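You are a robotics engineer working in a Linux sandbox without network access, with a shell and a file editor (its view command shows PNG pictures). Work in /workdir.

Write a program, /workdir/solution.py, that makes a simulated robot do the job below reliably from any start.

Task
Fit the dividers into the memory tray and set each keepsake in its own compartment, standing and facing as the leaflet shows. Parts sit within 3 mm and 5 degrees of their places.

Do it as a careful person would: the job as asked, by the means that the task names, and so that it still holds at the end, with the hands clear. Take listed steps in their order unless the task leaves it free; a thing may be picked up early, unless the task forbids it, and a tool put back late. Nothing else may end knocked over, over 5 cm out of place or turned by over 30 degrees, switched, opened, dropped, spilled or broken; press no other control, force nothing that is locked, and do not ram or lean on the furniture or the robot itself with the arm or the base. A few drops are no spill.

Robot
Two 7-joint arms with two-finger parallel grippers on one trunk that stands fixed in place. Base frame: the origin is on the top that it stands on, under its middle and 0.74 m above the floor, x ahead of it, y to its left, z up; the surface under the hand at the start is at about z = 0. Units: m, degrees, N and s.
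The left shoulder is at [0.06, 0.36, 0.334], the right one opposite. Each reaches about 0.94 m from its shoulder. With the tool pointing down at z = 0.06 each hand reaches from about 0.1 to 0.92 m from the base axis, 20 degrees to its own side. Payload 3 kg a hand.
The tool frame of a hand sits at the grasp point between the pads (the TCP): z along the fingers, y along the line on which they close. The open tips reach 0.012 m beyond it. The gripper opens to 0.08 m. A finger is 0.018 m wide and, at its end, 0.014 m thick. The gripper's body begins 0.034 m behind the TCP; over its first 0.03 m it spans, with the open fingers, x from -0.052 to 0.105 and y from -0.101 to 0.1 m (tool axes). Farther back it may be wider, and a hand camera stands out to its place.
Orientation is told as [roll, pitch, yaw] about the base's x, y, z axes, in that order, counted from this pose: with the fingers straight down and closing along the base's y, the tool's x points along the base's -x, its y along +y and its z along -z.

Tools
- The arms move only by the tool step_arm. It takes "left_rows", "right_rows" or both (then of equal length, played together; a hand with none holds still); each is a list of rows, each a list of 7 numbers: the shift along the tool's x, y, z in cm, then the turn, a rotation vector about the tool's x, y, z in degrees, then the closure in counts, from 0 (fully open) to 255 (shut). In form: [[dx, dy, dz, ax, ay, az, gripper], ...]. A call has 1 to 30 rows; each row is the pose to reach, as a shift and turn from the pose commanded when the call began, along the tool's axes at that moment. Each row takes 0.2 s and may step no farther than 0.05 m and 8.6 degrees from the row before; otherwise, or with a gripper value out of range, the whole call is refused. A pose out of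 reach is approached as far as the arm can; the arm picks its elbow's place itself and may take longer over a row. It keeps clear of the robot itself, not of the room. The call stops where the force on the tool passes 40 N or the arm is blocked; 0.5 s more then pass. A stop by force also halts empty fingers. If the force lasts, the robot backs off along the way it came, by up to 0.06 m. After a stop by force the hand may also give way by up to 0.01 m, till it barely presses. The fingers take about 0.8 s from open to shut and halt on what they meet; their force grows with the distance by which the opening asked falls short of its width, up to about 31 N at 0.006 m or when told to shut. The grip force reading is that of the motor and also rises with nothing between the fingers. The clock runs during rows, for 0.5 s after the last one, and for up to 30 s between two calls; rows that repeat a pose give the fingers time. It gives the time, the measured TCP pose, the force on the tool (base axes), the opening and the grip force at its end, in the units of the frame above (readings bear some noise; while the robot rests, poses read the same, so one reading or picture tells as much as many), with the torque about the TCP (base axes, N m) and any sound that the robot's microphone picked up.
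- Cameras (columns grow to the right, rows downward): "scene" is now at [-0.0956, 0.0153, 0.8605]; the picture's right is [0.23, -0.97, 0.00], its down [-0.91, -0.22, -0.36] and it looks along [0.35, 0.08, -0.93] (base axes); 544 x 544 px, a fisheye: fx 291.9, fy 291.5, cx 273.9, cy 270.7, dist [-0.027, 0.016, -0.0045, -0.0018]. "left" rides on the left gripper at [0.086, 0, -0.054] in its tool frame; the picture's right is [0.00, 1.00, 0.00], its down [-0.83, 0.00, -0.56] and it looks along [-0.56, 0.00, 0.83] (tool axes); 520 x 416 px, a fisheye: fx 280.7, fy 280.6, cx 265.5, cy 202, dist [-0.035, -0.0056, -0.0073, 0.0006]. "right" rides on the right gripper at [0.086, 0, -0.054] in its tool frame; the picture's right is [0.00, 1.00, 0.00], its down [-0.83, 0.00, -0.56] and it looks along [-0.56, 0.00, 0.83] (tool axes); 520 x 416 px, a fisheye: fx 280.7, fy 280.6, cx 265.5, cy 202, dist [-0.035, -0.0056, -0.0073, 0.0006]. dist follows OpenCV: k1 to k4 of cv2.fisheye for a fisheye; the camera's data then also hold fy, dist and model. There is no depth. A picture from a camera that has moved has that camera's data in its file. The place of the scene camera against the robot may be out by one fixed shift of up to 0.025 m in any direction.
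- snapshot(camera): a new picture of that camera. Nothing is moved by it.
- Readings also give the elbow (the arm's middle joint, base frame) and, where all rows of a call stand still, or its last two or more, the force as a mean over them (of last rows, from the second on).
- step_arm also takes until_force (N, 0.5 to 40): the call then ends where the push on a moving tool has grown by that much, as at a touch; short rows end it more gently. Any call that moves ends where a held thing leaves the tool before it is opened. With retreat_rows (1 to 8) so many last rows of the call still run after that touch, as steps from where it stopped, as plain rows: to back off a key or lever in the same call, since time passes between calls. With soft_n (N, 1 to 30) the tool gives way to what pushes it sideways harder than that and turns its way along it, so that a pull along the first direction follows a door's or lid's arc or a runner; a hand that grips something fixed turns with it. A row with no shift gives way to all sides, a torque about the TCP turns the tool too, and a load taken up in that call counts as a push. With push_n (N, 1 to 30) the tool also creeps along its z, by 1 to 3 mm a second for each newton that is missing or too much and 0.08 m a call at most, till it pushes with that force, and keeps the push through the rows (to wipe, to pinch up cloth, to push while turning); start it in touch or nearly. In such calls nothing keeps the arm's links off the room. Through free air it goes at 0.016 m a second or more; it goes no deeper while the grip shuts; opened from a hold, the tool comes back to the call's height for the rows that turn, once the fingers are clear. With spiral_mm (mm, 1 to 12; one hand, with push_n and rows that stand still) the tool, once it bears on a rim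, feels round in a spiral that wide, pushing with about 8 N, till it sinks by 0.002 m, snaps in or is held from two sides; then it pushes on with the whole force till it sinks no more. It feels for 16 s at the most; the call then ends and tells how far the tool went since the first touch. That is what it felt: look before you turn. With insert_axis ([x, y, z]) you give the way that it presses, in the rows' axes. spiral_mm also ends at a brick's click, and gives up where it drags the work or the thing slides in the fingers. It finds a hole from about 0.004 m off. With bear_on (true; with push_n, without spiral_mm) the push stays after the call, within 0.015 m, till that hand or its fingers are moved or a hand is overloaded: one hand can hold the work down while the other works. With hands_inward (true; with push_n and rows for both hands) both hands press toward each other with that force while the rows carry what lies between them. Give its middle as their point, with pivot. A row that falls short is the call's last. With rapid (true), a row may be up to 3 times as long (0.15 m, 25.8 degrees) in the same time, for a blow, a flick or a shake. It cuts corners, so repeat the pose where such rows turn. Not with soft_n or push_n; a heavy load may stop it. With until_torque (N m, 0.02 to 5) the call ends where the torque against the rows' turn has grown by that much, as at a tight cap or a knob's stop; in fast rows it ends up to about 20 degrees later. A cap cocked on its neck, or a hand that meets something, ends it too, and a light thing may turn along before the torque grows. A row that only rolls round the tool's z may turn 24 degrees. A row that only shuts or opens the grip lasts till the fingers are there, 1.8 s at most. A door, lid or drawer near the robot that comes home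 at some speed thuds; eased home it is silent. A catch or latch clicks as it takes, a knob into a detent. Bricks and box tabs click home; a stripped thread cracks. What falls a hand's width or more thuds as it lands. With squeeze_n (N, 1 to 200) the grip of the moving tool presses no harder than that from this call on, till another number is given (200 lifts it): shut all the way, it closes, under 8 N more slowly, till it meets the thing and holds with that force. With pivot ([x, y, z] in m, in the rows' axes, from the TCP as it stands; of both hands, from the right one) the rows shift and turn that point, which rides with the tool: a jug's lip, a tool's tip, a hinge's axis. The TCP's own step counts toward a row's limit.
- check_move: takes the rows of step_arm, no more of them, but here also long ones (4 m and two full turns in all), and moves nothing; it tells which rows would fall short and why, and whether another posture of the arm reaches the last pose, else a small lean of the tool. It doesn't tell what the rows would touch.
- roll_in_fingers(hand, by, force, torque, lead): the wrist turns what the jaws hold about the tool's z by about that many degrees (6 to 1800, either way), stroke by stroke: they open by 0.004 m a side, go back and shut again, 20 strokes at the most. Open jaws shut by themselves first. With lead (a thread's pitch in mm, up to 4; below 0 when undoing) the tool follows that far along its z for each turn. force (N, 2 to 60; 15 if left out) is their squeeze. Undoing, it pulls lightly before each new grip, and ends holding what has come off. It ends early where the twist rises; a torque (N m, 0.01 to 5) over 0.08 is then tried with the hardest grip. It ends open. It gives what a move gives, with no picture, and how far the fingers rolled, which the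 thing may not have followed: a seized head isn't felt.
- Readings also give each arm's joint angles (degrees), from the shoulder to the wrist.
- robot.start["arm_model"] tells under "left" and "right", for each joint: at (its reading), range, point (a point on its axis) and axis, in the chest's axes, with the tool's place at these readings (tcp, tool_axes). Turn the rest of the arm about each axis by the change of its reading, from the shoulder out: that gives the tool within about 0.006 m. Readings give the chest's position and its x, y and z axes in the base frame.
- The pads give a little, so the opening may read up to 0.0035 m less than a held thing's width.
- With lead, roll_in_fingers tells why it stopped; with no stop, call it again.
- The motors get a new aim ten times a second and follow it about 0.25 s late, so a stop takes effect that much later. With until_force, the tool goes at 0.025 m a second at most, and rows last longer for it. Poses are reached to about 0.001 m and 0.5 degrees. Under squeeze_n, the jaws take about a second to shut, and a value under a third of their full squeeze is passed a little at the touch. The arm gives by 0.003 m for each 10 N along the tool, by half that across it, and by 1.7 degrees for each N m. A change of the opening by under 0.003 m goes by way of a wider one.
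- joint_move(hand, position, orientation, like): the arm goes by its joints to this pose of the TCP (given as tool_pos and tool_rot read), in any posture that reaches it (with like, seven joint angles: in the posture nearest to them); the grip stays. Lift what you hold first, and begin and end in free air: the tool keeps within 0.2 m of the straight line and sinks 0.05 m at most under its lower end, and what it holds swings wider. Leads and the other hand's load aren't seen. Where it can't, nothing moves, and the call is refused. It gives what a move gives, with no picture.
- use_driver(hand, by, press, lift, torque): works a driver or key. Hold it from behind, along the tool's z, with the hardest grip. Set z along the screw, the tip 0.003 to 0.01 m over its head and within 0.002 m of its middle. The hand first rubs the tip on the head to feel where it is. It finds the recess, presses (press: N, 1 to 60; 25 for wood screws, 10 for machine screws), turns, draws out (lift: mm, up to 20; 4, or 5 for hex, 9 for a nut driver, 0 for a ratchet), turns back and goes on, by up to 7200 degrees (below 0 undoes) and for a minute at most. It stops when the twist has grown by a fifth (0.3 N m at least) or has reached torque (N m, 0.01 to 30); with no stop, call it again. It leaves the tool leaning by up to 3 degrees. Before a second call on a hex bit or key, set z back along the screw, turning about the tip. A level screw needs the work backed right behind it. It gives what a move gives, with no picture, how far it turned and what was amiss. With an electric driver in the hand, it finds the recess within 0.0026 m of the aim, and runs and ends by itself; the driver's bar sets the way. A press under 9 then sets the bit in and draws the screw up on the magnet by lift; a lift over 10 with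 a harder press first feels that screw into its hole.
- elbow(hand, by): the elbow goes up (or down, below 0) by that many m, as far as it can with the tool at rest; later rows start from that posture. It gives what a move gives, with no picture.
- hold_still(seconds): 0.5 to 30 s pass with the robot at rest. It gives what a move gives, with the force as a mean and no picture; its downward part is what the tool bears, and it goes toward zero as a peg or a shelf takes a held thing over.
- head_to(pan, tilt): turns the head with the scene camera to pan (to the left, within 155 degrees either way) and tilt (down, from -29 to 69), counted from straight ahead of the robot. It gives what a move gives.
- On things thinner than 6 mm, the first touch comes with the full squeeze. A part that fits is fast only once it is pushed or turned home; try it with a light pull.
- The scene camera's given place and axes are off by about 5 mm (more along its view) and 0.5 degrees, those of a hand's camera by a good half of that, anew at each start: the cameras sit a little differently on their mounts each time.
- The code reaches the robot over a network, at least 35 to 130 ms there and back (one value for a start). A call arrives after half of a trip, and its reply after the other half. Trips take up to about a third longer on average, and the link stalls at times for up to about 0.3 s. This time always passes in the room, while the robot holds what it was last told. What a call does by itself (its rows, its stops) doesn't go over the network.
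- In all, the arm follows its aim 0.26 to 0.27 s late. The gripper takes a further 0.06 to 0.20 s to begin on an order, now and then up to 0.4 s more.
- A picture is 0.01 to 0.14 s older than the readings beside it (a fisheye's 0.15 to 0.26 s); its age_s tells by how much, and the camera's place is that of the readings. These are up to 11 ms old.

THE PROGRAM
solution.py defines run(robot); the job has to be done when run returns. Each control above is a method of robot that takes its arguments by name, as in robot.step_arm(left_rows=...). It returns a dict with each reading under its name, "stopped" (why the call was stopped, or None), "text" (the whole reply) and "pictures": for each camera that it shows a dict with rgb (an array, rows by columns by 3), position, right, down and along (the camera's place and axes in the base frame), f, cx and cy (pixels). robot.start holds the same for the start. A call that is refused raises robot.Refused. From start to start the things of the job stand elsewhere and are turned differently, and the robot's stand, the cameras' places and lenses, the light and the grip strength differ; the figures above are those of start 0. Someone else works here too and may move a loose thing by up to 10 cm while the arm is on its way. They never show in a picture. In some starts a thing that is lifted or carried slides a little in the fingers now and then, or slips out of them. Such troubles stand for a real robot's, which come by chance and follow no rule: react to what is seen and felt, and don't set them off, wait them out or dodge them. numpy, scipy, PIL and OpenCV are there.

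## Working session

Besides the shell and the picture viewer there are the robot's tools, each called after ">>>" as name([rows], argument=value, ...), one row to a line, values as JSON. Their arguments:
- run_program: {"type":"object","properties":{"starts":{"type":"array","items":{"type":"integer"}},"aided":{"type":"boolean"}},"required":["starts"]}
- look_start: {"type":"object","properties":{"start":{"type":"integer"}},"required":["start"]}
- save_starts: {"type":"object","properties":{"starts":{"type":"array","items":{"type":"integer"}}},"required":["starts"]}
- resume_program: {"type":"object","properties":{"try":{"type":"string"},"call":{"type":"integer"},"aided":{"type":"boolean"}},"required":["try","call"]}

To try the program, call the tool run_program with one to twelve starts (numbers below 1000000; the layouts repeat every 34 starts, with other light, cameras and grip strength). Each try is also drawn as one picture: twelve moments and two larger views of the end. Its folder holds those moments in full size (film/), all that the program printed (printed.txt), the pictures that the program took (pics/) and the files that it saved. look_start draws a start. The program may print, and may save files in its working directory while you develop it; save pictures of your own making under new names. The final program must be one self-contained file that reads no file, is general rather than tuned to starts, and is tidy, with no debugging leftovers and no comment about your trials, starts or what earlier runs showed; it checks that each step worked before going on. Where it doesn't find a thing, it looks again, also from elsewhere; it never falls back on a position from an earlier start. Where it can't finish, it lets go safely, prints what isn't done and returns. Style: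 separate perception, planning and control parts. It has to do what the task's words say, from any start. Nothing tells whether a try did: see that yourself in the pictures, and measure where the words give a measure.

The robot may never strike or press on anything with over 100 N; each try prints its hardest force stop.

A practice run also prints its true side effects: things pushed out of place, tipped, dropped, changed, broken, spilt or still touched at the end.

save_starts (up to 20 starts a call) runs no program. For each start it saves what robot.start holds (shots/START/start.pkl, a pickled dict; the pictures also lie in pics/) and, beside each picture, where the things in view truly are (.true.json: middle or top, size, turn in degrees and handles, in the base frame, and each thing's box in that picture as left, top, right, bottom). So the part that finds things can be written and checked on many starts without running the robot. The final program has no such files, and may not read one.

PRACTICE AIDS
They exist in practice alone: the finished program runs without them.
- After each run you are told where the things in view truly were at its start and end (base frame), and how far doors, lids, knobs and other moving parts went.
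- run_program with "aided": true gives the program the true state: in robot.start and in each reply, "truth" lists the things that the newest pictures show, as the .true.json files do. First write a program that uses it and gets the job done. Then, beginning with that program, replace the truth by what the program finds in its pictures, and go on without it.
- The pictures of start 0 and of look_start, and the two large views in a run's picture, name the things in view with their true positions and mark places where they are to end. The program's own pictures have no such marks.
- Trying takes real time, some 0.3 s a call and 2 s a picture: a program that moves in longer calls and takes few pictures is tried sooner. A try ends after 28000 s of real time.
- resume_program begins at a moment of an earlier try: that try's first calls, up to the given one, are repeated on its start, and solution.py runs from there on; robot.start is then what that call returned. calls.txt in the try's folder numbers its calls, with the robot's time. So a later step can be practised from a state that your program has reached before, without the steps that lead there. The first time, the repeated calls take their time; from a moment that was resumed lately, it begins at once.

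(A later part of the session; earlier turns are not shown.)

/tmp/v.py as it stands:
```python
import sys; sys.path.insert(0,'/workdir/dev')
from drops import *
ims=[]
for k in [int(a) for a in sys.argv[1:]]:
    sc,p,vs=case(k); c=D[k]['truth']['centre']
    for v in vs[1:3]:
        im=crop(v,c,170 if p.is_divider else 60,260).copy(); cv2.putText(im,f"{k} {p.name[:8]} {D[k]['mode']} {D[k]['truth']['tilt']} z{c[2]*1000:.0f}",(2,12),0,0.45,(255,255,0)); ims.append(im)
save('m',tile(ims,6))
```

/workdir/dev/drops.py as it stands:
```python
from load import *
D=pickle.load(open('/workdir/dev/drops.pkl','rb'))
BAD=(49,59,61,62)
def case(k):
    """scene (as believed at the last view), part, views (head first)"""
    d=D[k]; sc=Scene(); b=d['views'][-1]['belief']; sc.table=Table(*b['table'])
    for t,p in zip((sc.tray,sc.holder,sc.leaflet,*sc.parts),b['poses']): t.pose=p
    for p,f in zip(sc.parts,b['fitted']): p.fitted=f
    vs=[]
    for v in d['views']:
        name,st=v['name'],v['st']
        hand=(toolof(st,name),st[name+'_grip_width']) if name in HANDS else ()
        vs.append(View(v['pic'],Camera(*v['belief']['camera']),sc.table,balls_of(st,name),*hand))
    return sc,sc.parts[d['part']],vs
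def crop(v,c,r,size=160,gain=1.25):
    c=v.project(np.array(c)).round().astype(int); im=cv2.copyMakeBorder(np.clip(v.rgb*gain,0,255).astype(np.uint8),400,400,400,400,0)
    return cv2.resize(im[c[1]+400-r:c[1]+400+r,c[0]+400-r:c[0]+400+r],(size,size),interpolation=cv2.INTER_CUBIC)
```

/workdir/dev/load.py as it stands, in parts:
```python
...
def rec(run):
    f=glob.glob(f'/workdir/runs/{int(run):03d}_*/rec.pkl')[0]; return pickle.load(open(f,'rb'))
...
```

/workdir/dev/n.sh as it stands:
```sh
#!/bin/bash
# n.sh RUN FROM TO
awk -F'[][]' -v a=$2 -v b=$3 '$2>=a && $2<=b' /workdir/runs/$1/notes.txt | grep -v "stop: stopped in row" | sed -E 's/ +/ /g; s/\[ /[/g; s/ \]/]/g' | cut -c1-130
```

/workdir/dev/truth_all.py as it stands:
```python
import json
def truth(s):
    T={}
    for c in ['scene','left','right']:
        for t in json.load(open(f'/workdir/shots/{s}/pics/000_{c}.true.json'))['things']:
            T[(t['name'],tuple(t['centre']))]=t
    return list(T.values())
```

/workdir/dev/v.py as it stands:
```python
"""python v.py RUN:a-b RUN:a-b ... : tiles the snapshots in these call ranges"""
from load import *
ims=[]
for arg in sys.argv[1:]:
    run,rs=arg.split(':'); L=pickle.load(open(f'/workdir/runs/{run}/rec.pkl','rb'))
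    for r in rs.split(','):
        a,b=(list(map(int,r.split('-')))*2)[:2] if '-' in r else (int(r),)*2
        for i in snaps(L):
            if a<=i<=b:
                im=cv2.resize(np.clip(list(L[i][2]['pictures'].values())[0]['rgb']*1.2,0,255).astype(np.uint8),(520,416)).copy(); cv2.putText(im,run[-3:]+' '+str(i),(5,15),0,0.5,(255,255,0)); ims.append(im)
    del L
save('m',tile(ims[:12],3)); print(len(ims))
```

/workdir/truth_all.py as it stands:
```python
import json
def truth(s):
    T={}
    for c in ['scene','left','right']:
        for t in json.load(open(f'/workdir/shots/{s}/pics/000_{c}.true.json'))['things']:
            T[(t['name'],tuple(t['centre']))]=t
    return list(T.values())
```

```bash
cd /workdir; sed -n 400,740p src/c_perception.py
```

```text
    """The pose of a part, turned by half if it is a photo whose print shows so; in doubt, as expected."""
    def warmth(way):
        colours = np.array([view.colours(view.project(apply(way, part.warm_patch))) for view in views])
        return np.mean(colours @ (1, 0, -1)) + 3 * way[:3, 0] @ expected[:3, 0]

    return frame if part.warm_patch is None else max(frame, frame @ flat_pose(0, 0, 180), key=warmth)


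def guess_poses(patches, solid, spot, scene):
    """The poses, lying any way, that the patches of several views speak for most near a spot in the first."""
    def weigh(frames):
        frames = frames @ pose(-solid.centre)
        points = carried(frames, solid.skin[0][:30])
        gaps = [points[..., 2], *(body.distance(apply(inverse(place), points)) for body, place in nearby)]
        sunk = np.clip(-np.min(gaps, axis=(0, 2)) - 2.5 * MM, 0, None)
        return sum(patch.weigh(solid, frames) for patch in patches) - 60 * sunk

    nearby = [(body, place) for body, place in scene
              if body.distance(apply(inverse(place), spot[:3, 3])) < 2 * solid.radius]
    random, count, halves = np.random.default_rng(0), 16000, (solid.high - solid.low) / 2
    frames, sight = np.tile(spot, (count, 1, 1)), spot[:3, 3] - patches[0].view.origin
    frames[:, :3, 3] += random.uniform(-0.018, 0.03, (count, 1)) * sight / sight[2] + random.normal(0, 0.005, (count, 3))
    if solid.is_long:
        (yaws, pitches), rolls = random.normal(0, 3.5, (2, count)), random.uniform(0, 360, count)
        frames[:, :3, :3] = spot[:3, :3] @ turn("z", yaws) @ turn("y", pitches) @ turn("x", rolls)
        frames[:, :3, 3] += frames[:, :3, 0] * random.uniform(-0.8, 0.8, (count, 1)) * solid.radius
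    else:
        frames[:, :3, :3] = Rotation.random(count, random).as_matrix()
    scores = np.concatenate([weigh(chunk) for chunk in np.split(frames, 16)])
    stride = np.array([4 if solid.is_long else 1, 1, 1, *1.5 / np.sqrt(halves @ halves - halves ** 2)])
    for count, shift in zip(np.geomspace(300, 20, 16).astype(int), np.geomspace(0.006, 0.0007, 16)):
        shape = count, 1500 // count
        steps = random.normal(0, shift, (*shape, 6)) * stride * (random.random((*shape, 6)) < 0.6)
        steps[:, 0] = 0
        tried = frames[np.argsort(-scores)[:count], None] @ twists(steps.reshape(-1, 6)).reshape(*shape, 4, 4)
        scores = weigh(tried.reshape(-1, 4, 4)).reshape(shape)
        frames, scores = tried[np.arange(count), scores.argmax(axis=1)], scores.max(axis=1)
    distinct = []
    for frame in frames[np.argsort(-scores)]:
        if all(np.any(np.greater(difference(frame, known), (0.003, 8))) for known in distinct):
            distinct.append(frame)
    if solid.is_long:   # only its notches tell which edge is which
        distinct = [frame @ pose(rotation=turn("x", roll)) for frame in distinct for roll in (0, 180)]
    return distinct[:8] @ pose(-solid.centre)


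def locate(views, part, spot, scene):
    """The part's pose, however it lies, if the views show it near a spot in the first of them; else None."""
    def sighting(guess, spread):
        frame, share = fit_edges(views, solid, guess, scene, spread, guess, (4, 3, 2, 2))
        judged = [patch.judge(solid, frame) for patch in patches]
        return Sighting(frame, *np.mean([(one.evidence, one.clarity, one.visible) for one in judged], axis=0), share)

    solid = part.solid
    tumbling = TUMBLING_OF_LONG if solid.is_long else TUMBLING
    patches = [Patch(view, spot[:3, 3], solid.radius, solid.grain, solid.radius + 0.02, scene) for view in views]
    best = max(sighting(part.face_up(guess), tumbling) for guess in guess_poses(patches, solid, spot, scene))
    for view in views:
        best = max(best, sighting(vote(view, solid, best.pose, scene, tumbling, best.pose), tumbling))
    if tilt_of(best.pose) < 25:
        x, y, z = apply(best.pose, solid.centre) - turn("z", yaw_of(best.pose)) @ solid.centre
        level = min(LEVELS, key=lambda height: abs(height - z))
        standing = sighting(sharpen(views[-1], solid, flat_pose(x, y, yaw_of(best.pose), level), scene).pose,
                            SLIDE_ON_TABLE)
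        best = standing if standing.merit > 0.85 * best.merit else best
        best.pose = right_way_round(views, part, best.pose, best.pose)
    print("  locate", part.name, (apply(best.pose, solid.centre) * 1000).round(1), round(yaw_of(best.pose)), "tilt", round(tilt_of(best.pose)), f"c{best.clarity:.1f} v{best.visible:.2f} e{best.edge_share:.2f}", len(views))  # dbg
    return best.pose if best.clarity > 0.3 and best.edge_share > (0.45 if best.clarity > 2 else 0.6) else None


class Held:
    """A part in the fingers. Its edges as they looked when it was gripped show how it has slid since."""

    def __init__(self, view, solid, frame, scene):
        self.solid, tool = solid, view.tool
        before = frame  # dbg
        frame, _ = fit_edges([view], solid, frame, scene, GRIPPING, flat_pose(0, 0, yaw_of(tool)), (4, 2.5, 2))
        print("  ref", ((frame - before)[:3, 3] @ tool[:3, :3] * 1000).round(1), round(wrap(yaw_of(frame) - yaw_of(before)), 1))  # dbg
        self.pose = inverse(tool) @ frame
        self.first = self.pose  # dbg
        outline = Outline(view, self.solid, frame, scene)
        pixels, found = outline.match(frame, 2)
        misses = np.sum((pixels - view.project(apply(frame, outline.points))) * outline.across, axis=1)
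        self.bias = np.zeros(len(self.solid.edge_points))
        self.bias[outline.index] = misses * found

    def measure(self, view, scene):
        """Brings the part's pose in the tool's frame up to date; tells whether it could be made out."""
        tool, solid = view.tool, self.solid
        best = fit_edges([view], solid, tool @ self.pose, scene, SETTLING, tool, (2, 2), bias=self.bias)
        shares = [round(best[1], 2)]  # dbg
        for scale in (1, 2.5, 1):
            voted = vote(view, solid, best[0], scene, scale * SLIDE_IN_FINGERS, tool, tool[:3, 3])
            slid = fit_edges([view], solid, voted, scene, 2 * SETTLING, tool, (3, 2, 2), bias=self.bias)
            best = slid if slid[1] > best[1] + 0.06 else best
            shares.append(round(slid[1], 2))  # dbg
            if best[1] > 0.75:
                break
        self.pose = inverse(tool) @ best[0]
        print("  held", ((apply(self.pose, solid.centre) - apply(self.first, solid.centre)) * 1000).round(1), rotation_vector(self.pose @ inverse(self.first)).round(1), *shares)  # dbg
        return best[1] > 0.3


def find_spots(view, scene, height=0.012):
    """The middles of spots on the table that are neither mat nor explained by the scene."""
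    stride = 1 if view.tool is None else 2
    pixels, shape = view.grid(stride), view.rgb[::stride, ::stride].shape[:2]
    ground = view.ground(pixels, height)
    odd = view.table.holds(view.ground(pixels), 0.015) & (-view.rays(pixels)[:, 2] > 0.45)
    odd[odd] = view.paint_costs(pixels[odd], [MAT])[:, 0] > 0.7 * MISFIT
    known = np.zeros_like(odd)
    known[odd] = ~view.usable(pixels[odd]) | (view.trace(pixels[odd], scene)[1] != MAT)
    odd = odd.reshape(shape) & ~ndimage.binary_dilation(known.reshape(shape), iterations=2)
    labels, count = ndimage.label(ndimage.binary_opening(ndimage.binary_closing(odd), np.ones((2, 2))))
    spots = []
    for label in 1 + np.flatnonzero(np.bincount(labels.ravel(), minlength=count + 1)[1:] >= 12):
        points = ground[labels.ravel() == label]
        if len(points) * (stride * view.pixel_size(points.mean(axis=0))) ** 2 > 1.2e-4:
            spots.append(points.mean(axis=0))
    return spots


def measure_table(view):
    """The extent of the mat in a picture from the head."""
    pixels = view.grid(2)
    shape = view.rgb[::2, ::2].shape[:2]
    mat = (view.paint_costs(pixels, [MAT])[:, 0] < 3) & view.usable(pixels)
    mat[mat] = view.trace(pixels[mat], [])[1] == MAT
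    labels, _ = ndimage.label(ndimage.binary_opening(mat.reshape(shape)))
    areas = np.bincount(labels.ravel())
    points = view.ground(pixels[(labels.ravel() > 0) & (areas[labels.ravel()] > 150)])
    return Table(*np.percentile(points[:, :2], [0.1, 99.9], axis=0))


def seek(view, part, frame, scene, reach):
    """The best sighting of the part within reach of a pose; a standing keepsake may have been turned."""
    yaws = [0] if part.period == ROUND or part.is_divider or tilt_of(frame) > 1 else range(0, part.period, 8)
    rough = search(view, part.solid, [frame @ flat_pose(0, 0, yaw) for yaw in yaws], scene, reach)
    sighting = sharpen(view, part.solid, rough.pose, scene)
    return replace(sighting, pose=right_way_round([view], part, sighting.pose, frame))


def identify(view, part, frame, scene, reach):
    """The part's pose, if the view shows it within reach of this one; else None."""
    sighting = seek(view, part, frame, scene, reach)
    print("  see", part.name, (sighting.pose[:3, 3] * 1000).round(1), round(yaw_of(sighting.pose), 2), f"c{sighting.clarity:.1f} v{sighting.visible:.2f} e{sighting.edge_share:.2f}")  # dbg
    return sighting.pose if sighting.clarity > 0.3 and sighting.edge_share > 0.5 else None


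class Scene:
    """Where the things are believed to be, and the ways to find that out from a view."""

    def __init__(self):
        self.table = Table()
        self.tray, self.holder = Thing("tray", TRAY), Thing("holder", HOLDER, 180)
        self.leaflet = Thing("leaflet", LEAFLET)
        self.parts = leaflet_steps()

    def solids(self, *without):
        return [(thing.solid, thing.pose) for thing in (self.tray, self.holder, self.leaflet, *self.parts)
                if thing.pose is not None and thing not in without]

    def target(self, part):
        return self.tray.pose @ part.place

    def misfit(self, part):
        """How far a part is from its place, as a share of what is allowed. A divider can only stand too high."""
        error = inverse(self.target(part)) @ part.turned_like(part.pose, self.target(part))
        if part.is_divider:
            return (error[2, 3] + abs(error[2, 0]) * part.solid.high[0]) / SHIFT_ALLOWED
        return max(np.linalg.norm(error[:3, 3]) / SHIFT_ALLOWED, abs(yaw_of(error)) / TURN_ALLOWED)

    def in_compartment(self, part):
        return part.pose is not None and part.stands and difference(part.pose, self.target(part))[0] < 0.025

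    def contents(self, thing):
        return [part for part in self.parts if part.pose is not None and thing.covers(part.pose[:3, 3])]

    def loose(self):
        """The keepsakes that are not in the tray."""
        return [part for part in self.parts if not part.is_divider and part not in self.contents(self.tray)]

    def shift(self, thing, frame):
        """Moves the tray or the holder, with what is in it."""
        for part in self.contents(thing):
            part.pose = frame @ inverse(thing.pose) @ part.pose
        thing.pose = frame

    def in_sight(self, view, points):
        """Which of these points on the table the view shows well."""
        pixels = view.project(points)
        depth, _, _ = view.trace(pixels, self.solids(*self.loose()))
        return (view.usable(pixels) & (depth > np.linalg.norm(points - view.origin, axis=1) - 0.04)
                & (-view.rays(pixels)[:, 2] > 0.5))

    def open_between(self, eye, point):
        """Whether the line of sight is well clear of the robot's stand and the leaflet."""
        line = np.linspace(eye, point + 0.03 * unit(eye - point), 30)
        return min(STAND.distance(line).min(), LEAFLET.distance(apply(inverse(self.leaflet.pose), line)).min()) > 0.008

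    def open_points(self):
        """Points all over the mat, where it isn't covered by the robot or the leaflet."""
        points = self.table.points(0.03)
        gaps = [solid.distance(apply(inverse(frame), points + (0, 0, 0.005)))
                for solid, frame in ((LEAFLET, self.leaflet.pose), (STAND, np.eye(4)))]
        return points[np.min(gaps, axis=0) > 0.01]

    def suspects(self, view, part):
        """The spots in a view at which a lost part may lie."""
        under = np.array([*view.origin[:2], 0.02])
        return Patch(view, under, 0, 0.0025, 0.36, self.solids(part)).suspects(part.solid)

    def confirm(self, view, part, reach):
        """Measures a part near where it is believed to be; tells whether it is there."""
        frame = identify(view, part, part.pose, self.solids(part), reach)
        if frame is not None:
            part.pose = frame
        return frame is not None

    def follow_tray(self, view, *more):
        """Measures the tray afresh; tells whether it is still about there."""
        others = [*self.solids(self.tray), *more]
        frame, share = fit_edges([view], TRAY, self.tray.pose, others, reaches=(4, 2.5, 2))
        if share < 0.7:
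            found = sharpen(view, TRAY, search(view, TRAY, [self.tray.pose], others, 0.02).pose, others)
            frame, share = max((frame, share), (found.pose, found.edge_share), key=lambda fit: fit[1])
        print("  tray", (frame[:2, 3] * 1000).round(1), round(yaw_of(frame), 2), round(share, 2))  # dbg
        if share > 0.45:
            self.shift(self.tray, frame)
        return share > 0.45

    def track(self, view, thing):
        """Finds the tray or the holder in a picture from the head, after it may have been moved."""
        others, before = self.solids(thing, *self.contents(thing)), thing.pose
        frames = [thing.pose @ flat_pose(0, 0, yaw) for yaw in range(-45, 46, 3)]
        self.shift(thing, search(view, thing.solid, frames, others, 0.12).pose)
        frame = sharpen(view, thing.solid, thing.pose, self.solids(thing)).pose
        self.shift(thing, before if np.all(np.less(difference(frame, before), (0.005, 2))) else frame)
        print("  track", thing.name, (frame[:2, 3] * 1000).round(1), round(yaw_of(frame), 1), np.round(difference(frame, before), 4))  # dbg

    def examine(self, view, part):
        """Measures a part that has been put in its place; tells whether it could be made out."""
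        solid, others, place = part.solid, self.solids(part), part.turned_like(self.target(part), part.pose)
        spread = SLIDE_IN_SLOTS if part.is_divider else SLIDE_IN_COMPARTMENT
        voted = vote(view, solid, place, others, spread, place)
        frame, share = fit_edges([view], solid, voted, others, spread, place, (3, 2, 2))
        first = share  # dbg
        if part.is_divider:
            home, home_share = fit_edges([view], solid, place, others, PLAY_IN_SLOTS, place, (2, 2))
            if home_share > share - 0.12:
                frame, share = home, home_share
        elif share < 0.78:
            found = seek(view, part, place, others, 0.015)
            if found.edge_share > share + 0.06:
                frame, share = found.pose, found.edge_share
        frame = right_way_round([view], part, frame, place)
        error = inverse(self.target(part)) @ part.turned_like(frame, self.target(part))  # dbg
        print("  error", part.name, (error[:3, 3] * 1000).round(1), rotation_vector(error).round(1), round(first, 2), round(share, 2))  # dbg
        if share > 0.6:
            part.pose = frame
        return share > 0.6

    def sweep(self, view, thing, centre, reach, yaws):
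        """The best sighting of the thing, standing on the table within reach of a point."""
        others = self.solids(thing)
        sighting = search(view, thing.solid, [flat_pose(*centre[:2], yaw) for yaw in yaws], others, reach)
        x, y, yaw = *sighting.pose[:2, 3], yaw_of(sighting.pose)
        return search(view, thing.solid, [flat_pose(x, y, yaw + more) for more in range(-6, 7, 2)],
                      others, thing.solid.radius / 3)

    def find_furniture(self, view):
        """Finds the mat, the tray, the leaflet and the holder in a picture from the head."""
        self.table = view.table = measure_table(view)
        self.tray.pose = self.leaflet.pose = self.holder.pose = None
        middle = (self.table.low + self.table.high) / 2
        tray = self.sweep(view, self.tray, middle, 0.5, range(0, 360, 8))
        self.tray.pose = sharpen(view, TRAY, tray.pose, self.solids()).pose
        back = self.table.high[0] - LEAFLET.high[1]
        self.leaflet.pose = max((self.sweep(view, self.leaflet, (back, y), 0.1, (-100, -90, -80))
                                 for y in np.arange(self.table.low[1] + 0.25, self.table.high[1] - 0.1, 0.2)),
                                key=lambda sighting: sighting.evidence).pose
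        holder = self.sweep(view, Thing("holder", LOADED_HOLDER), middle, 0.6, range(0, 180, 8))
        self.holder.pose = sharpen(view, LOADED_HOLDER, holder.pose, self.solids()).pose

    def find_dividers(self, view):
        """Tells the long dividers in the holder from the short ones."""
        def length_gain(seat):
            patch = Patch(view, apply(seat, LONG_DIVIDER.centre), 0.05, 0.0028, 0.09, self.solids(*dividers))
            return patch.judge(LONG_DIVIDER, seat).evidence - patch.judge(SHORT_DIVIDER, seat).evidence

        dividers = [part for part in self.parts if part.is_divider]
        seats = [self.holder.pose @ flat_pose(0, y * MM, 0, GROOVE_FLOOR * MM) for y in GROOVES]
        for divider, seat in zip(dividers, sorted(seats, key=length_gain, reverse=True)):
            divider.pose = seat

    def apparent_tray(self, view):
        """Where the tray seems to be to a camera that isn't quite where it is believed to be."""
        others = self.solids(self.tray)
        seen = self.sweep(view, self.tray, self.tray.pose[:3, 3], 0.05, [yaw_of(self.tray.pose)]).pose
        seen = vote(view, TRAY, seen, others, SEEMING, pivot=seen[:3, 3])
        return fit_edges([view], TRAY, seen, others, SLIDE_IN_SPACE, reaches=(4, 3, 2))[0]

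    def align_hand(self, views):
        """Measures the tray and the mount of a hand's camera from several views; tells whether they agree."""
        apparent = [self.apparent_tray(view) for view in views]
        frame, share = fit_edges(views, TRAY, flat_pose(*apparent[0][:2, 3], yaw_of(apparent[0])),
                                 self.solids(self.tray), reaches=(6, 6, 4, 2.5, 2), apparent=apparent)
        print(len(views), "calibrated", round(share, 2), frame[:2, 3], round(yaw_of(frame), 2), views[0].camera.mount_error[:3, 3] * 1000, rotation_vector(views[0].camera.mount_error))  # dbg
        self.tray.pose = frame
        return share > 0.75

    def align_head(self, view):
        """Corrects the place of the head's camera by the tray, as the hands have measured it."""
        for _ in range(2):
            view.camera.shift += self.tray.pose[:3, 3] - self.apparent_tray(view)[:3, 3]

    def survey(self, view):
        """Names the spots on the table, and so finds the loose keepsakes that the view shows."""
        def near(frame, point):
            return frame is not None and np.linalg.norm((frame[:3, 3] - point)[:2]) < 0.025

        loose = self.loose()
        others = self.solids(*loose)
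        patches = [(spot, Patch(view, spot, 0.034, 0.0019, 0.014, others)) for spot in find_spots(view, others)]
        sightings = [[patch.best(part.solid, [flat_pose(*spot[:2], yaw) for yaw in range(0, part.period, 24)])
                      for part in loose] for spot, patch in patches]
        weights = np.array([sighting.evidence * (sighting.clarity > 0.15) for row in sightings for sighting in row])
        weights = weights.reshape(len(patches), len(loose))
        for row, column in zip(*linear_sum_assignment(weights, maximize=True)):
            part, sighting = loose[column], sightings[row][column]
            frame = sighting.pose if weights[row, column] else None
            if frame is not None and view.tool is not None:
                frame = identify(view, part, frame, others, 0.004) if sighting.visible > 0.6 else None
            if frame is not None:
                for mistaken in loose:
                    if near(mistaken.pose, frame[:3, 3]):
                        mistaken.pose = None
                part.pose = frame
```

```bash
cd /workdir; dev/n.sh 030_start183 44 100 | cut -c1-150; echo; dev/n.sh 030_start183 266 462| grep -v "see \|gripped" | cut -c1-150; echo;  dev/n.sh 030_start177 560 600; cd dev; python v.py 030_start183:60,85,91,278,290,294,370,374,405 030_start177:564,577,580
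```

```text
[44] see long divider [395. 493.8 6.] 68.63 c3.0 v0.93 e0.80
[44] long divider left 5.6 True 4 [0. 0. 23.] 0 0 0
[47] see long divider [394.5 492.1 6.] 68.59 c2.5 v0.92 e0.97
[50] see long divider [394.6 492.5 6.] -111.43 c2.1 v0.87 e0.89
[54] gripped 0.0037 0.004 [0.6 0. 0.7]
[56] long divider: it slipped out of the fingers
[57] stop: stopped (left hand): the held thing left the tool; the commanded pose is now the measured one
[57] travel: the left arm met something on its way
[57] long divider: the left arm met something on its way
[60] track holder [318.9 525.] 68.5 [0.0005 0.1157]
[64] suspects [(233, 561, 0.7)]
[73] locate long divider [249.7 584. 18.] 69 tilt 0 c-0.8 v0.66 e0.57 4
[76] suspects [(378, 515, 0.9), (321, 285, 0.9), (223, 535, 0.9)]
[85] locate long divider [374.9 507.7 20.5] 66 tilt 180 c2.6 v0.95 e0.96 4
[85] long divider: no hand can get at it
[88] see long divider [356.1 509.4 6.] 68.63 c3.1 v0.93 e0.83
[88] long divider: no hand can get at it
[91] see long divider [374.9 507.6 32.5] 65.72 c2.5 v1.00 e0.93
[91] long divider left -0.1 False 4 [114. 0. 6.] 0 0 180
[94] see long divider [375.3 508.4 32.5] 65.65 c2.3 v1.00 e0.99
[97] see long divider [374.8 507. 32.5] 65.71 c2.0 v0.57 e0.99

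[274] stop: stopped (left hand): the held thing left the tool; the commanded pose is now the measured one
[275] travel: it slipped out of the fingers
[275] short divider: it slipped out of the fingers
[278] track holder [373.8 413.4] 42.3 [0.1247 26.3148]
[282] suspects [(226, 147, 2.2), (306, 192, 0.7)]
[294] locate short divider [240.3 203.5 7.3] 87 tilt 110 c1.0 v0.32 e0.76 4
[294] beach hut right 9.7 False 30 [-0. -2. 24.] 15 15 0
[325] sand bottle right 2.3 False 25 [0. 0. 21.] 0 0 0
[353] lighthouse left 2.8 False 22 [2. 0. 28.] 15 15 0
[367] short divider: it slipped out of the fingers
[374] star left 2.6 False 35 [0. 2. 19.] 0 0 0
[405] short divider: no hand can get at it
[411] short divider right 5.9 True 4 [-62. 0. 23.] 0 0 0
[431] tray [330.3 167.] -93.18 0.88
[435] level [10.1 7.6 23.2 10.1 7.2 23.8] [0.4 0. 0.3] [-0.05 -0. 0.]
[440] gauge [4.9 6.3 20.1 3.5 6.9 43.6] [-0.1 0.2 -0.1] [-0.03 0.04 0.03]
[441] tray [330.1 167.1] -93.16 0.84
[441] offset -0.6
[444] over [1.5 0.3 27.3 1.1 0.8 39.9] [-0.4 -0.5 -0.1] [0. -0.03 -0.03]
[445] end0 0 [1.3 0.2 20.2 0.9 0.7 32.8] [-0. 0.9 -0.2] [0.02 0.02 -0.01]
[446] over [-0.4 1.1 19.9 -0.5 -0. 27.9] [2.1 1. 1.2] [-0.03 0.1 0.04]
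[447] end1 0 [-1.1 1.1 19.2 -1.1 0.6 20.9] [0.4 -0.1 0.2] [-0.02 -0.04 -0.05]
[448] home [-0.3 0.5 9.7 -0.3 0.1 9.7] [0. -0.4 0.1] [0.01 -0.01 -0.01]
[450] home [-0.2 0.9 -0.4 -0.2 0.4 -0.] [-0.5 -0.9 0.9] [0.04 -0.03 0.02]
[456] tray [330.4 167.2] -93.38 0.85
[456] error short divider [-0. 0.3 0.] [0. 0. 0.1] 0.96 0.94
[459] short divider: no hand can get at it
[459] Stopped: the later steps need these dividers
[462] Not done: short divider, beach photo, star, lighthouse, boat, compass, heart, beach hut, sand bottle, sunset photo, pail

[561] see beach hut [474.7 -130.9 0.] 57.96 c4.7 v1.00 e0.90
[564] see beach hut [468.7 -135.3 0.] 70.12 c-4.9 v1.00 e0.12
[564] beach hut: it isn't where it was
[568] suspects [(425, -110, 4.9)]
[577] locate beach hut [424.3 -109.8 9.4] -126 tilt 178 c4.7 v1.00 e0.81 4
[577] beach hut right 27.6 False 41 [-4. -4. 8.] 35 56 87
[580] see beach hut [428.2 -108.3 26.7] -131.76 c3.7 v0.99 e0.37
[580] beach hut: it isn't where it was
[584] suspects [(425, -112, 4.8)]
[593] locate beach hut [424.2 -109.9 17.4] -126 tilt 0 c4.7 v1.00 e0.88 4
[593] beach hut right 2.4 True 28 [0. 0. 38.] 0 0 0
[596] see beach hut [424. -110.2 0.] -125.54 c4.7 v1.00 e0.97
[599] see beach hut [424.2 -110.2 0.] -126.05 c4.5 v1.00 e0.90
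10
```

View /workdir/pics/m.png

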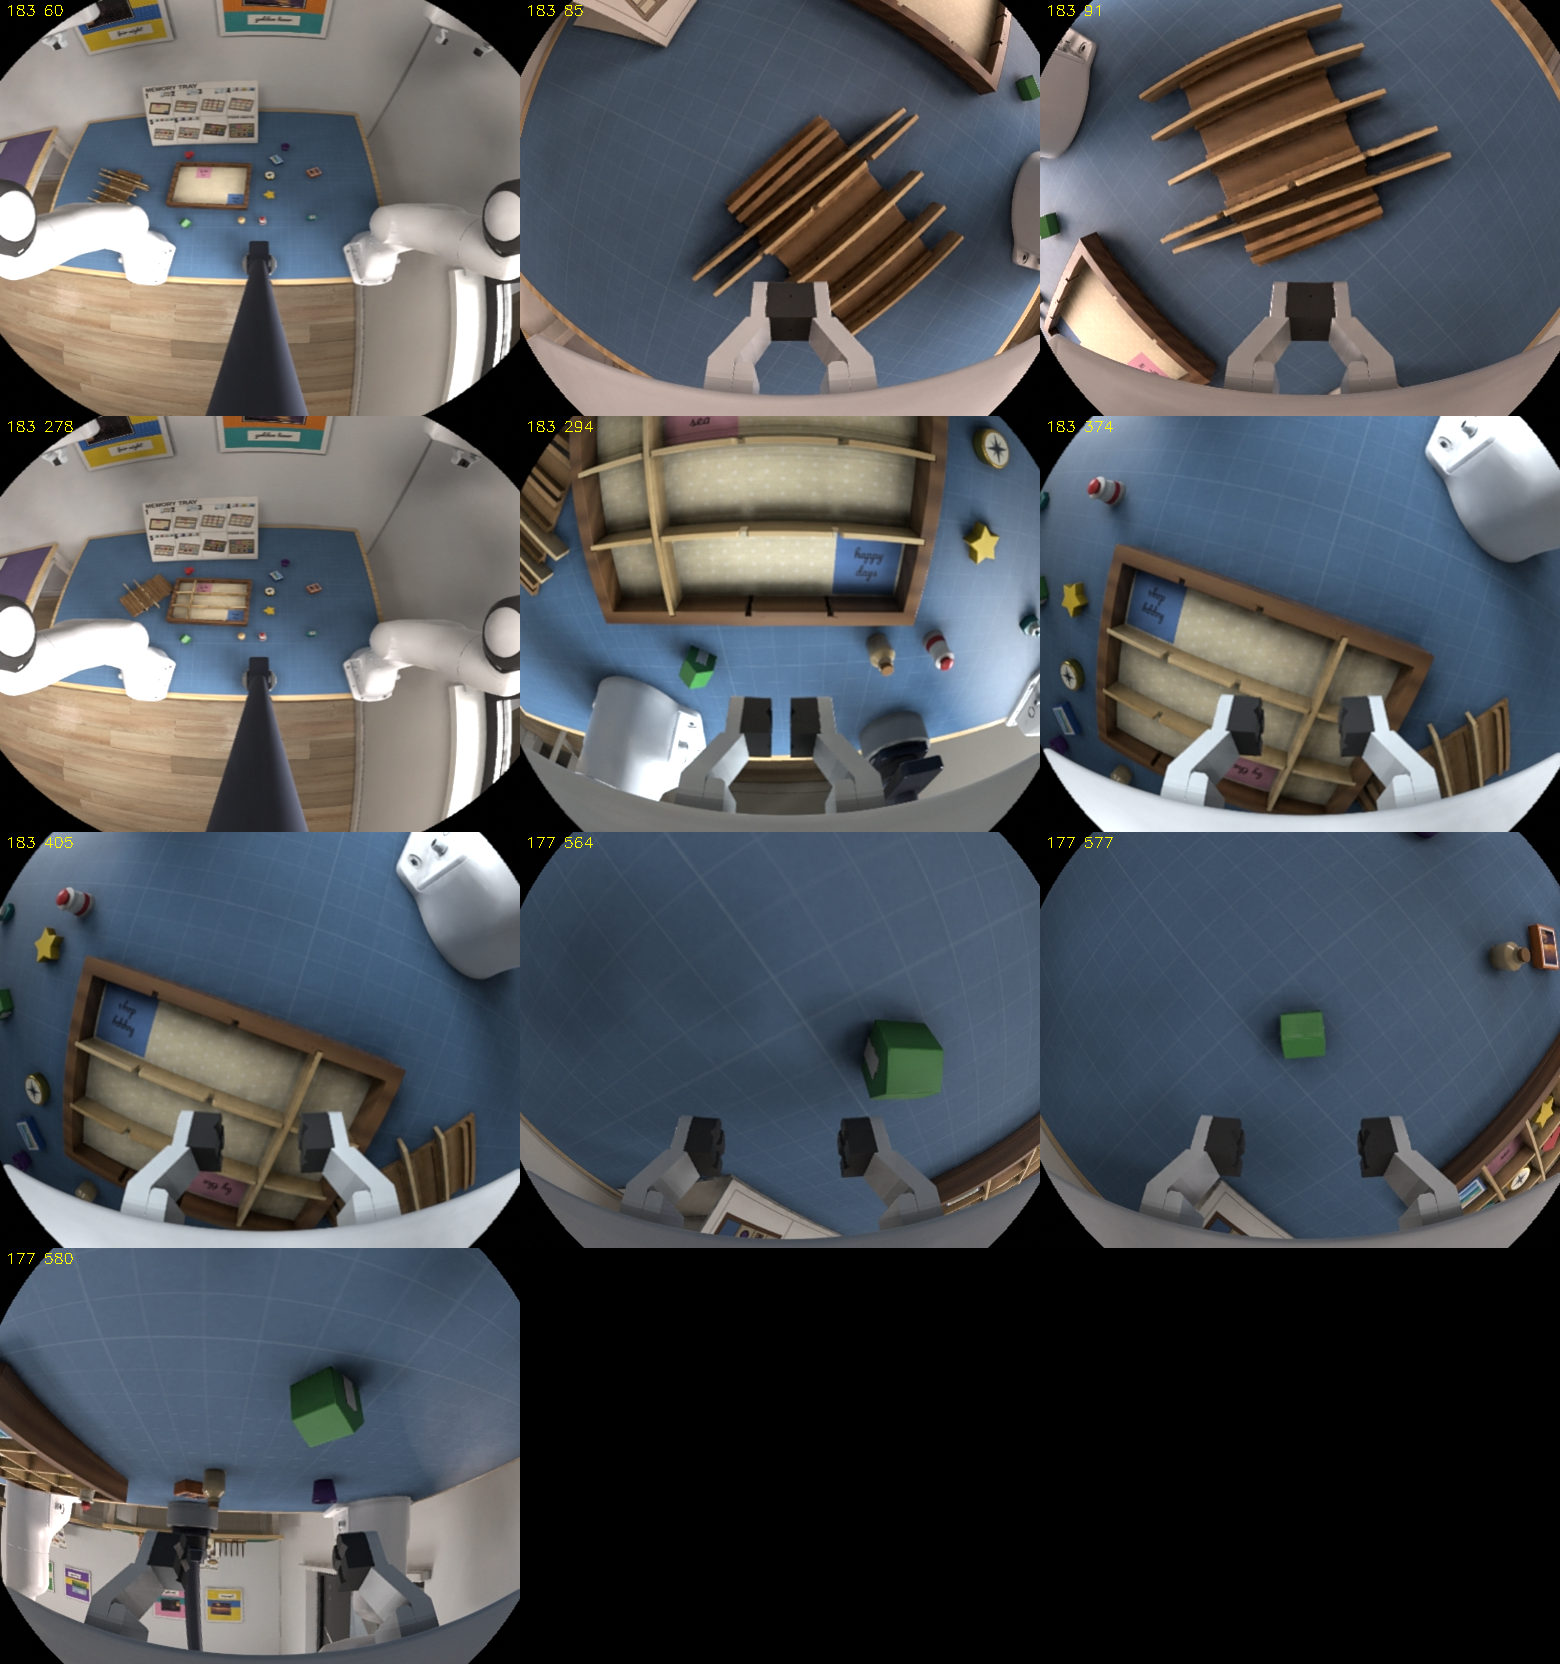

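```bash
cd /workdir; export OMP_NUM_THREADS=1 OPENBLAS_NUM_THREADS=1; dev/n.sh 030_start183 250 279 | cut -c1-150; cat > dev/c.py <<'E'
"""python c.py RUN a b hand: the calls"""
from load import *
L=pickle.load(open(f'/workdir/runs/{sys.argv[1]}/rec.pkl','rb')); h=sys.argv[4]
for i in range(int(sys.argv[2]),int(sys.argv[3])):
    n,k,r=L[i]
    if isinstance(r,dict) and h+'_tool_pos' in r: print(i,n,r['t'],np.array(r[h+'_tool_pos'])*1000,r[h+'_tool_rot'],r[h+'_force'],r[h+'_moment'],r[h+'_grip_width'],(r.get('stopped') or '')[:50],[v for q,v in r.items() if 'sound' in q or 'heard' in q])
    else: print(i,n)
E
cd dev; python c.py 030_start183 262 277 left;python c.py 030_start183 52 59 left; python v.py 030_start183:250-278
```

```text
[256] tray [330.8 167.8] -93.01 0.87
[256] error short divider [-0. 0.2 0.] [0. 0. -0.] 0.99 0.92
[262] see short divider [278. 539.5 6.] 68.65 c2.5 v0.91 e0.70
[262] short divider left 9.0 True 4 [-62. 0. 23.] 0 0 0
[265] see short divider [277.3 538.9 6.] 68.47 c2.4 v1.00 e1.00
[268] see short divider [277.2 538.7 6.] -111.48 c2.3 v0.83 e1.00
[271] gripped 0.0035 0.004 [0. 0.1 0.7]
[274] stop: stopped (left hand): the held thing left the tool; the commanded pose is now the measured one
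[275] travel: it slipped out of the fingers
[275] short divider: it slipped out of the fingers
[278] track holder [373.8 413.4] 42.3 [0.1247 26.3148]
262 snapshot
263 joint_move 456.9 [300.7 596.9 104.1] [-0.1, 0.0, -111.2] [-0.7, -1.1, 0.1] [-0.01, -0.04, -0.01] 0.0067  []
264 step_arm 458.6 [300.6 596.9 104. ] [-0.1, 0.0, -111.2] [0.5, 0.9, 0.4] [-0.03, 0.01, 0.0] 0.0201  []
265 snapshot
266 check_move
267 step_arm 460.6 [300.4 597.   50.7] [-0.1, 0.0, -111.7] [-0.3, 0.9, 0.6] [0.02, -0.01, 0.02] 0.0201  []
268 snapshot
269 step_arm 462.8 [300.4 596.9  50.7] [-0.1, 0.0, -111.7] [0.2, 0.3, -0.5] [-0.01, 0.0, 0.0] 0.0201  []
270 step_arm 464.5 [300.4 597.4  28.4] [-0.1, 0.0, -111.7] [-0.2, -0.4, -0.1] [-0.01, -0.02, -0.01] 0.0201  []
271 step_arm 465.5 [300.4 597.3  28.3] [-0.1, 0.0, -111.7] [-0.3, 0.2, -0.4] [-0.01, 0.02, 0.02] 0.0035  []
272 step_arm 467.1 [300.4 596.9  51.2] [-0.1, 0.0, -111.7] [-0.5, 0.3, -0.2] [0.0, -0.04, -0.03] 0.0035  []
273 step_arm 468.6 [301.1 597.  103.9] [-0.1, -0.1, -111.2] [0.2, -0.2, -0.7] [-0.01, -0.01, 0.04] 0.0028  []
274 joint_move 470.5 [416.  416.9 105.9] [-0.6, 0.0, -145.3] [0.7, -0.1, 0.5] [-0.02, -0.03, 0.0] 0.0003 stopped (left hand): the held thing left the tool; []
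275 hold_still 471.6 [416.2 418.  106. ] [-0.6, 0.0, -145.1] [0.2, -0.5, -0.6] [0.01, 0.0, 0.01] 0.0003  []
276 joint_move 474.2 [527.9 398.8 393.4] [0.2, 1.7, -72.3] [-0.2, -0.1, -0.3] [-0.02, -0.03, 0.02] 0.0003  []
52 step_arm 96.0 [394.9 494.5  51.2] [0.1, 0.1, -111.3] [-0.7, 0.5, -0.2] [-0.02, 0.03, -0.03] 0.0207  []
53 step_arm 97.6 [395.3 494.4  28.3] [0.1, 0.1, -111.3] [0.7, 0.9, 0.6] [0.0, 0.02, 0.01] 0.0207  []
54 step_arm 98.9 [395.3 494.3  28.3] [0.1, 0.1, -111.3] [-0.9, -0.2, -1.2] [-0.02, -0.03, 0.0] 0.0037  []
55 step_arm 100.5 [394.9 494.6  50.6] [0.0, 0.1, -111.3] [0.5, 0.0, -0.7] [0.04, -0.01, 0.01] 0.0037  []
56 step_arm 101.9 [394.7 494.5 103.3] [0.1, 0.1, -111.3] [-0.7, 0.8, 0.9] [0.0, -0.03, -0.02] 0.0  []
57 joint_move 102.7 [394.6 494.3 103.4] [0.0, 0.1, -111.3] [0.2, 0.1, -0.9] [0.03, -0.01, 0.01] 0.0 stopped (left hand): the held thing left the tool; []
58 joint_move 105.1 [522.6 450.5 391.8] [-0.4, -1.0, -55.7] [-0.6, -0.3, -0.2] [-0.04, 0.0, 0.02] 0.0  []
5
```

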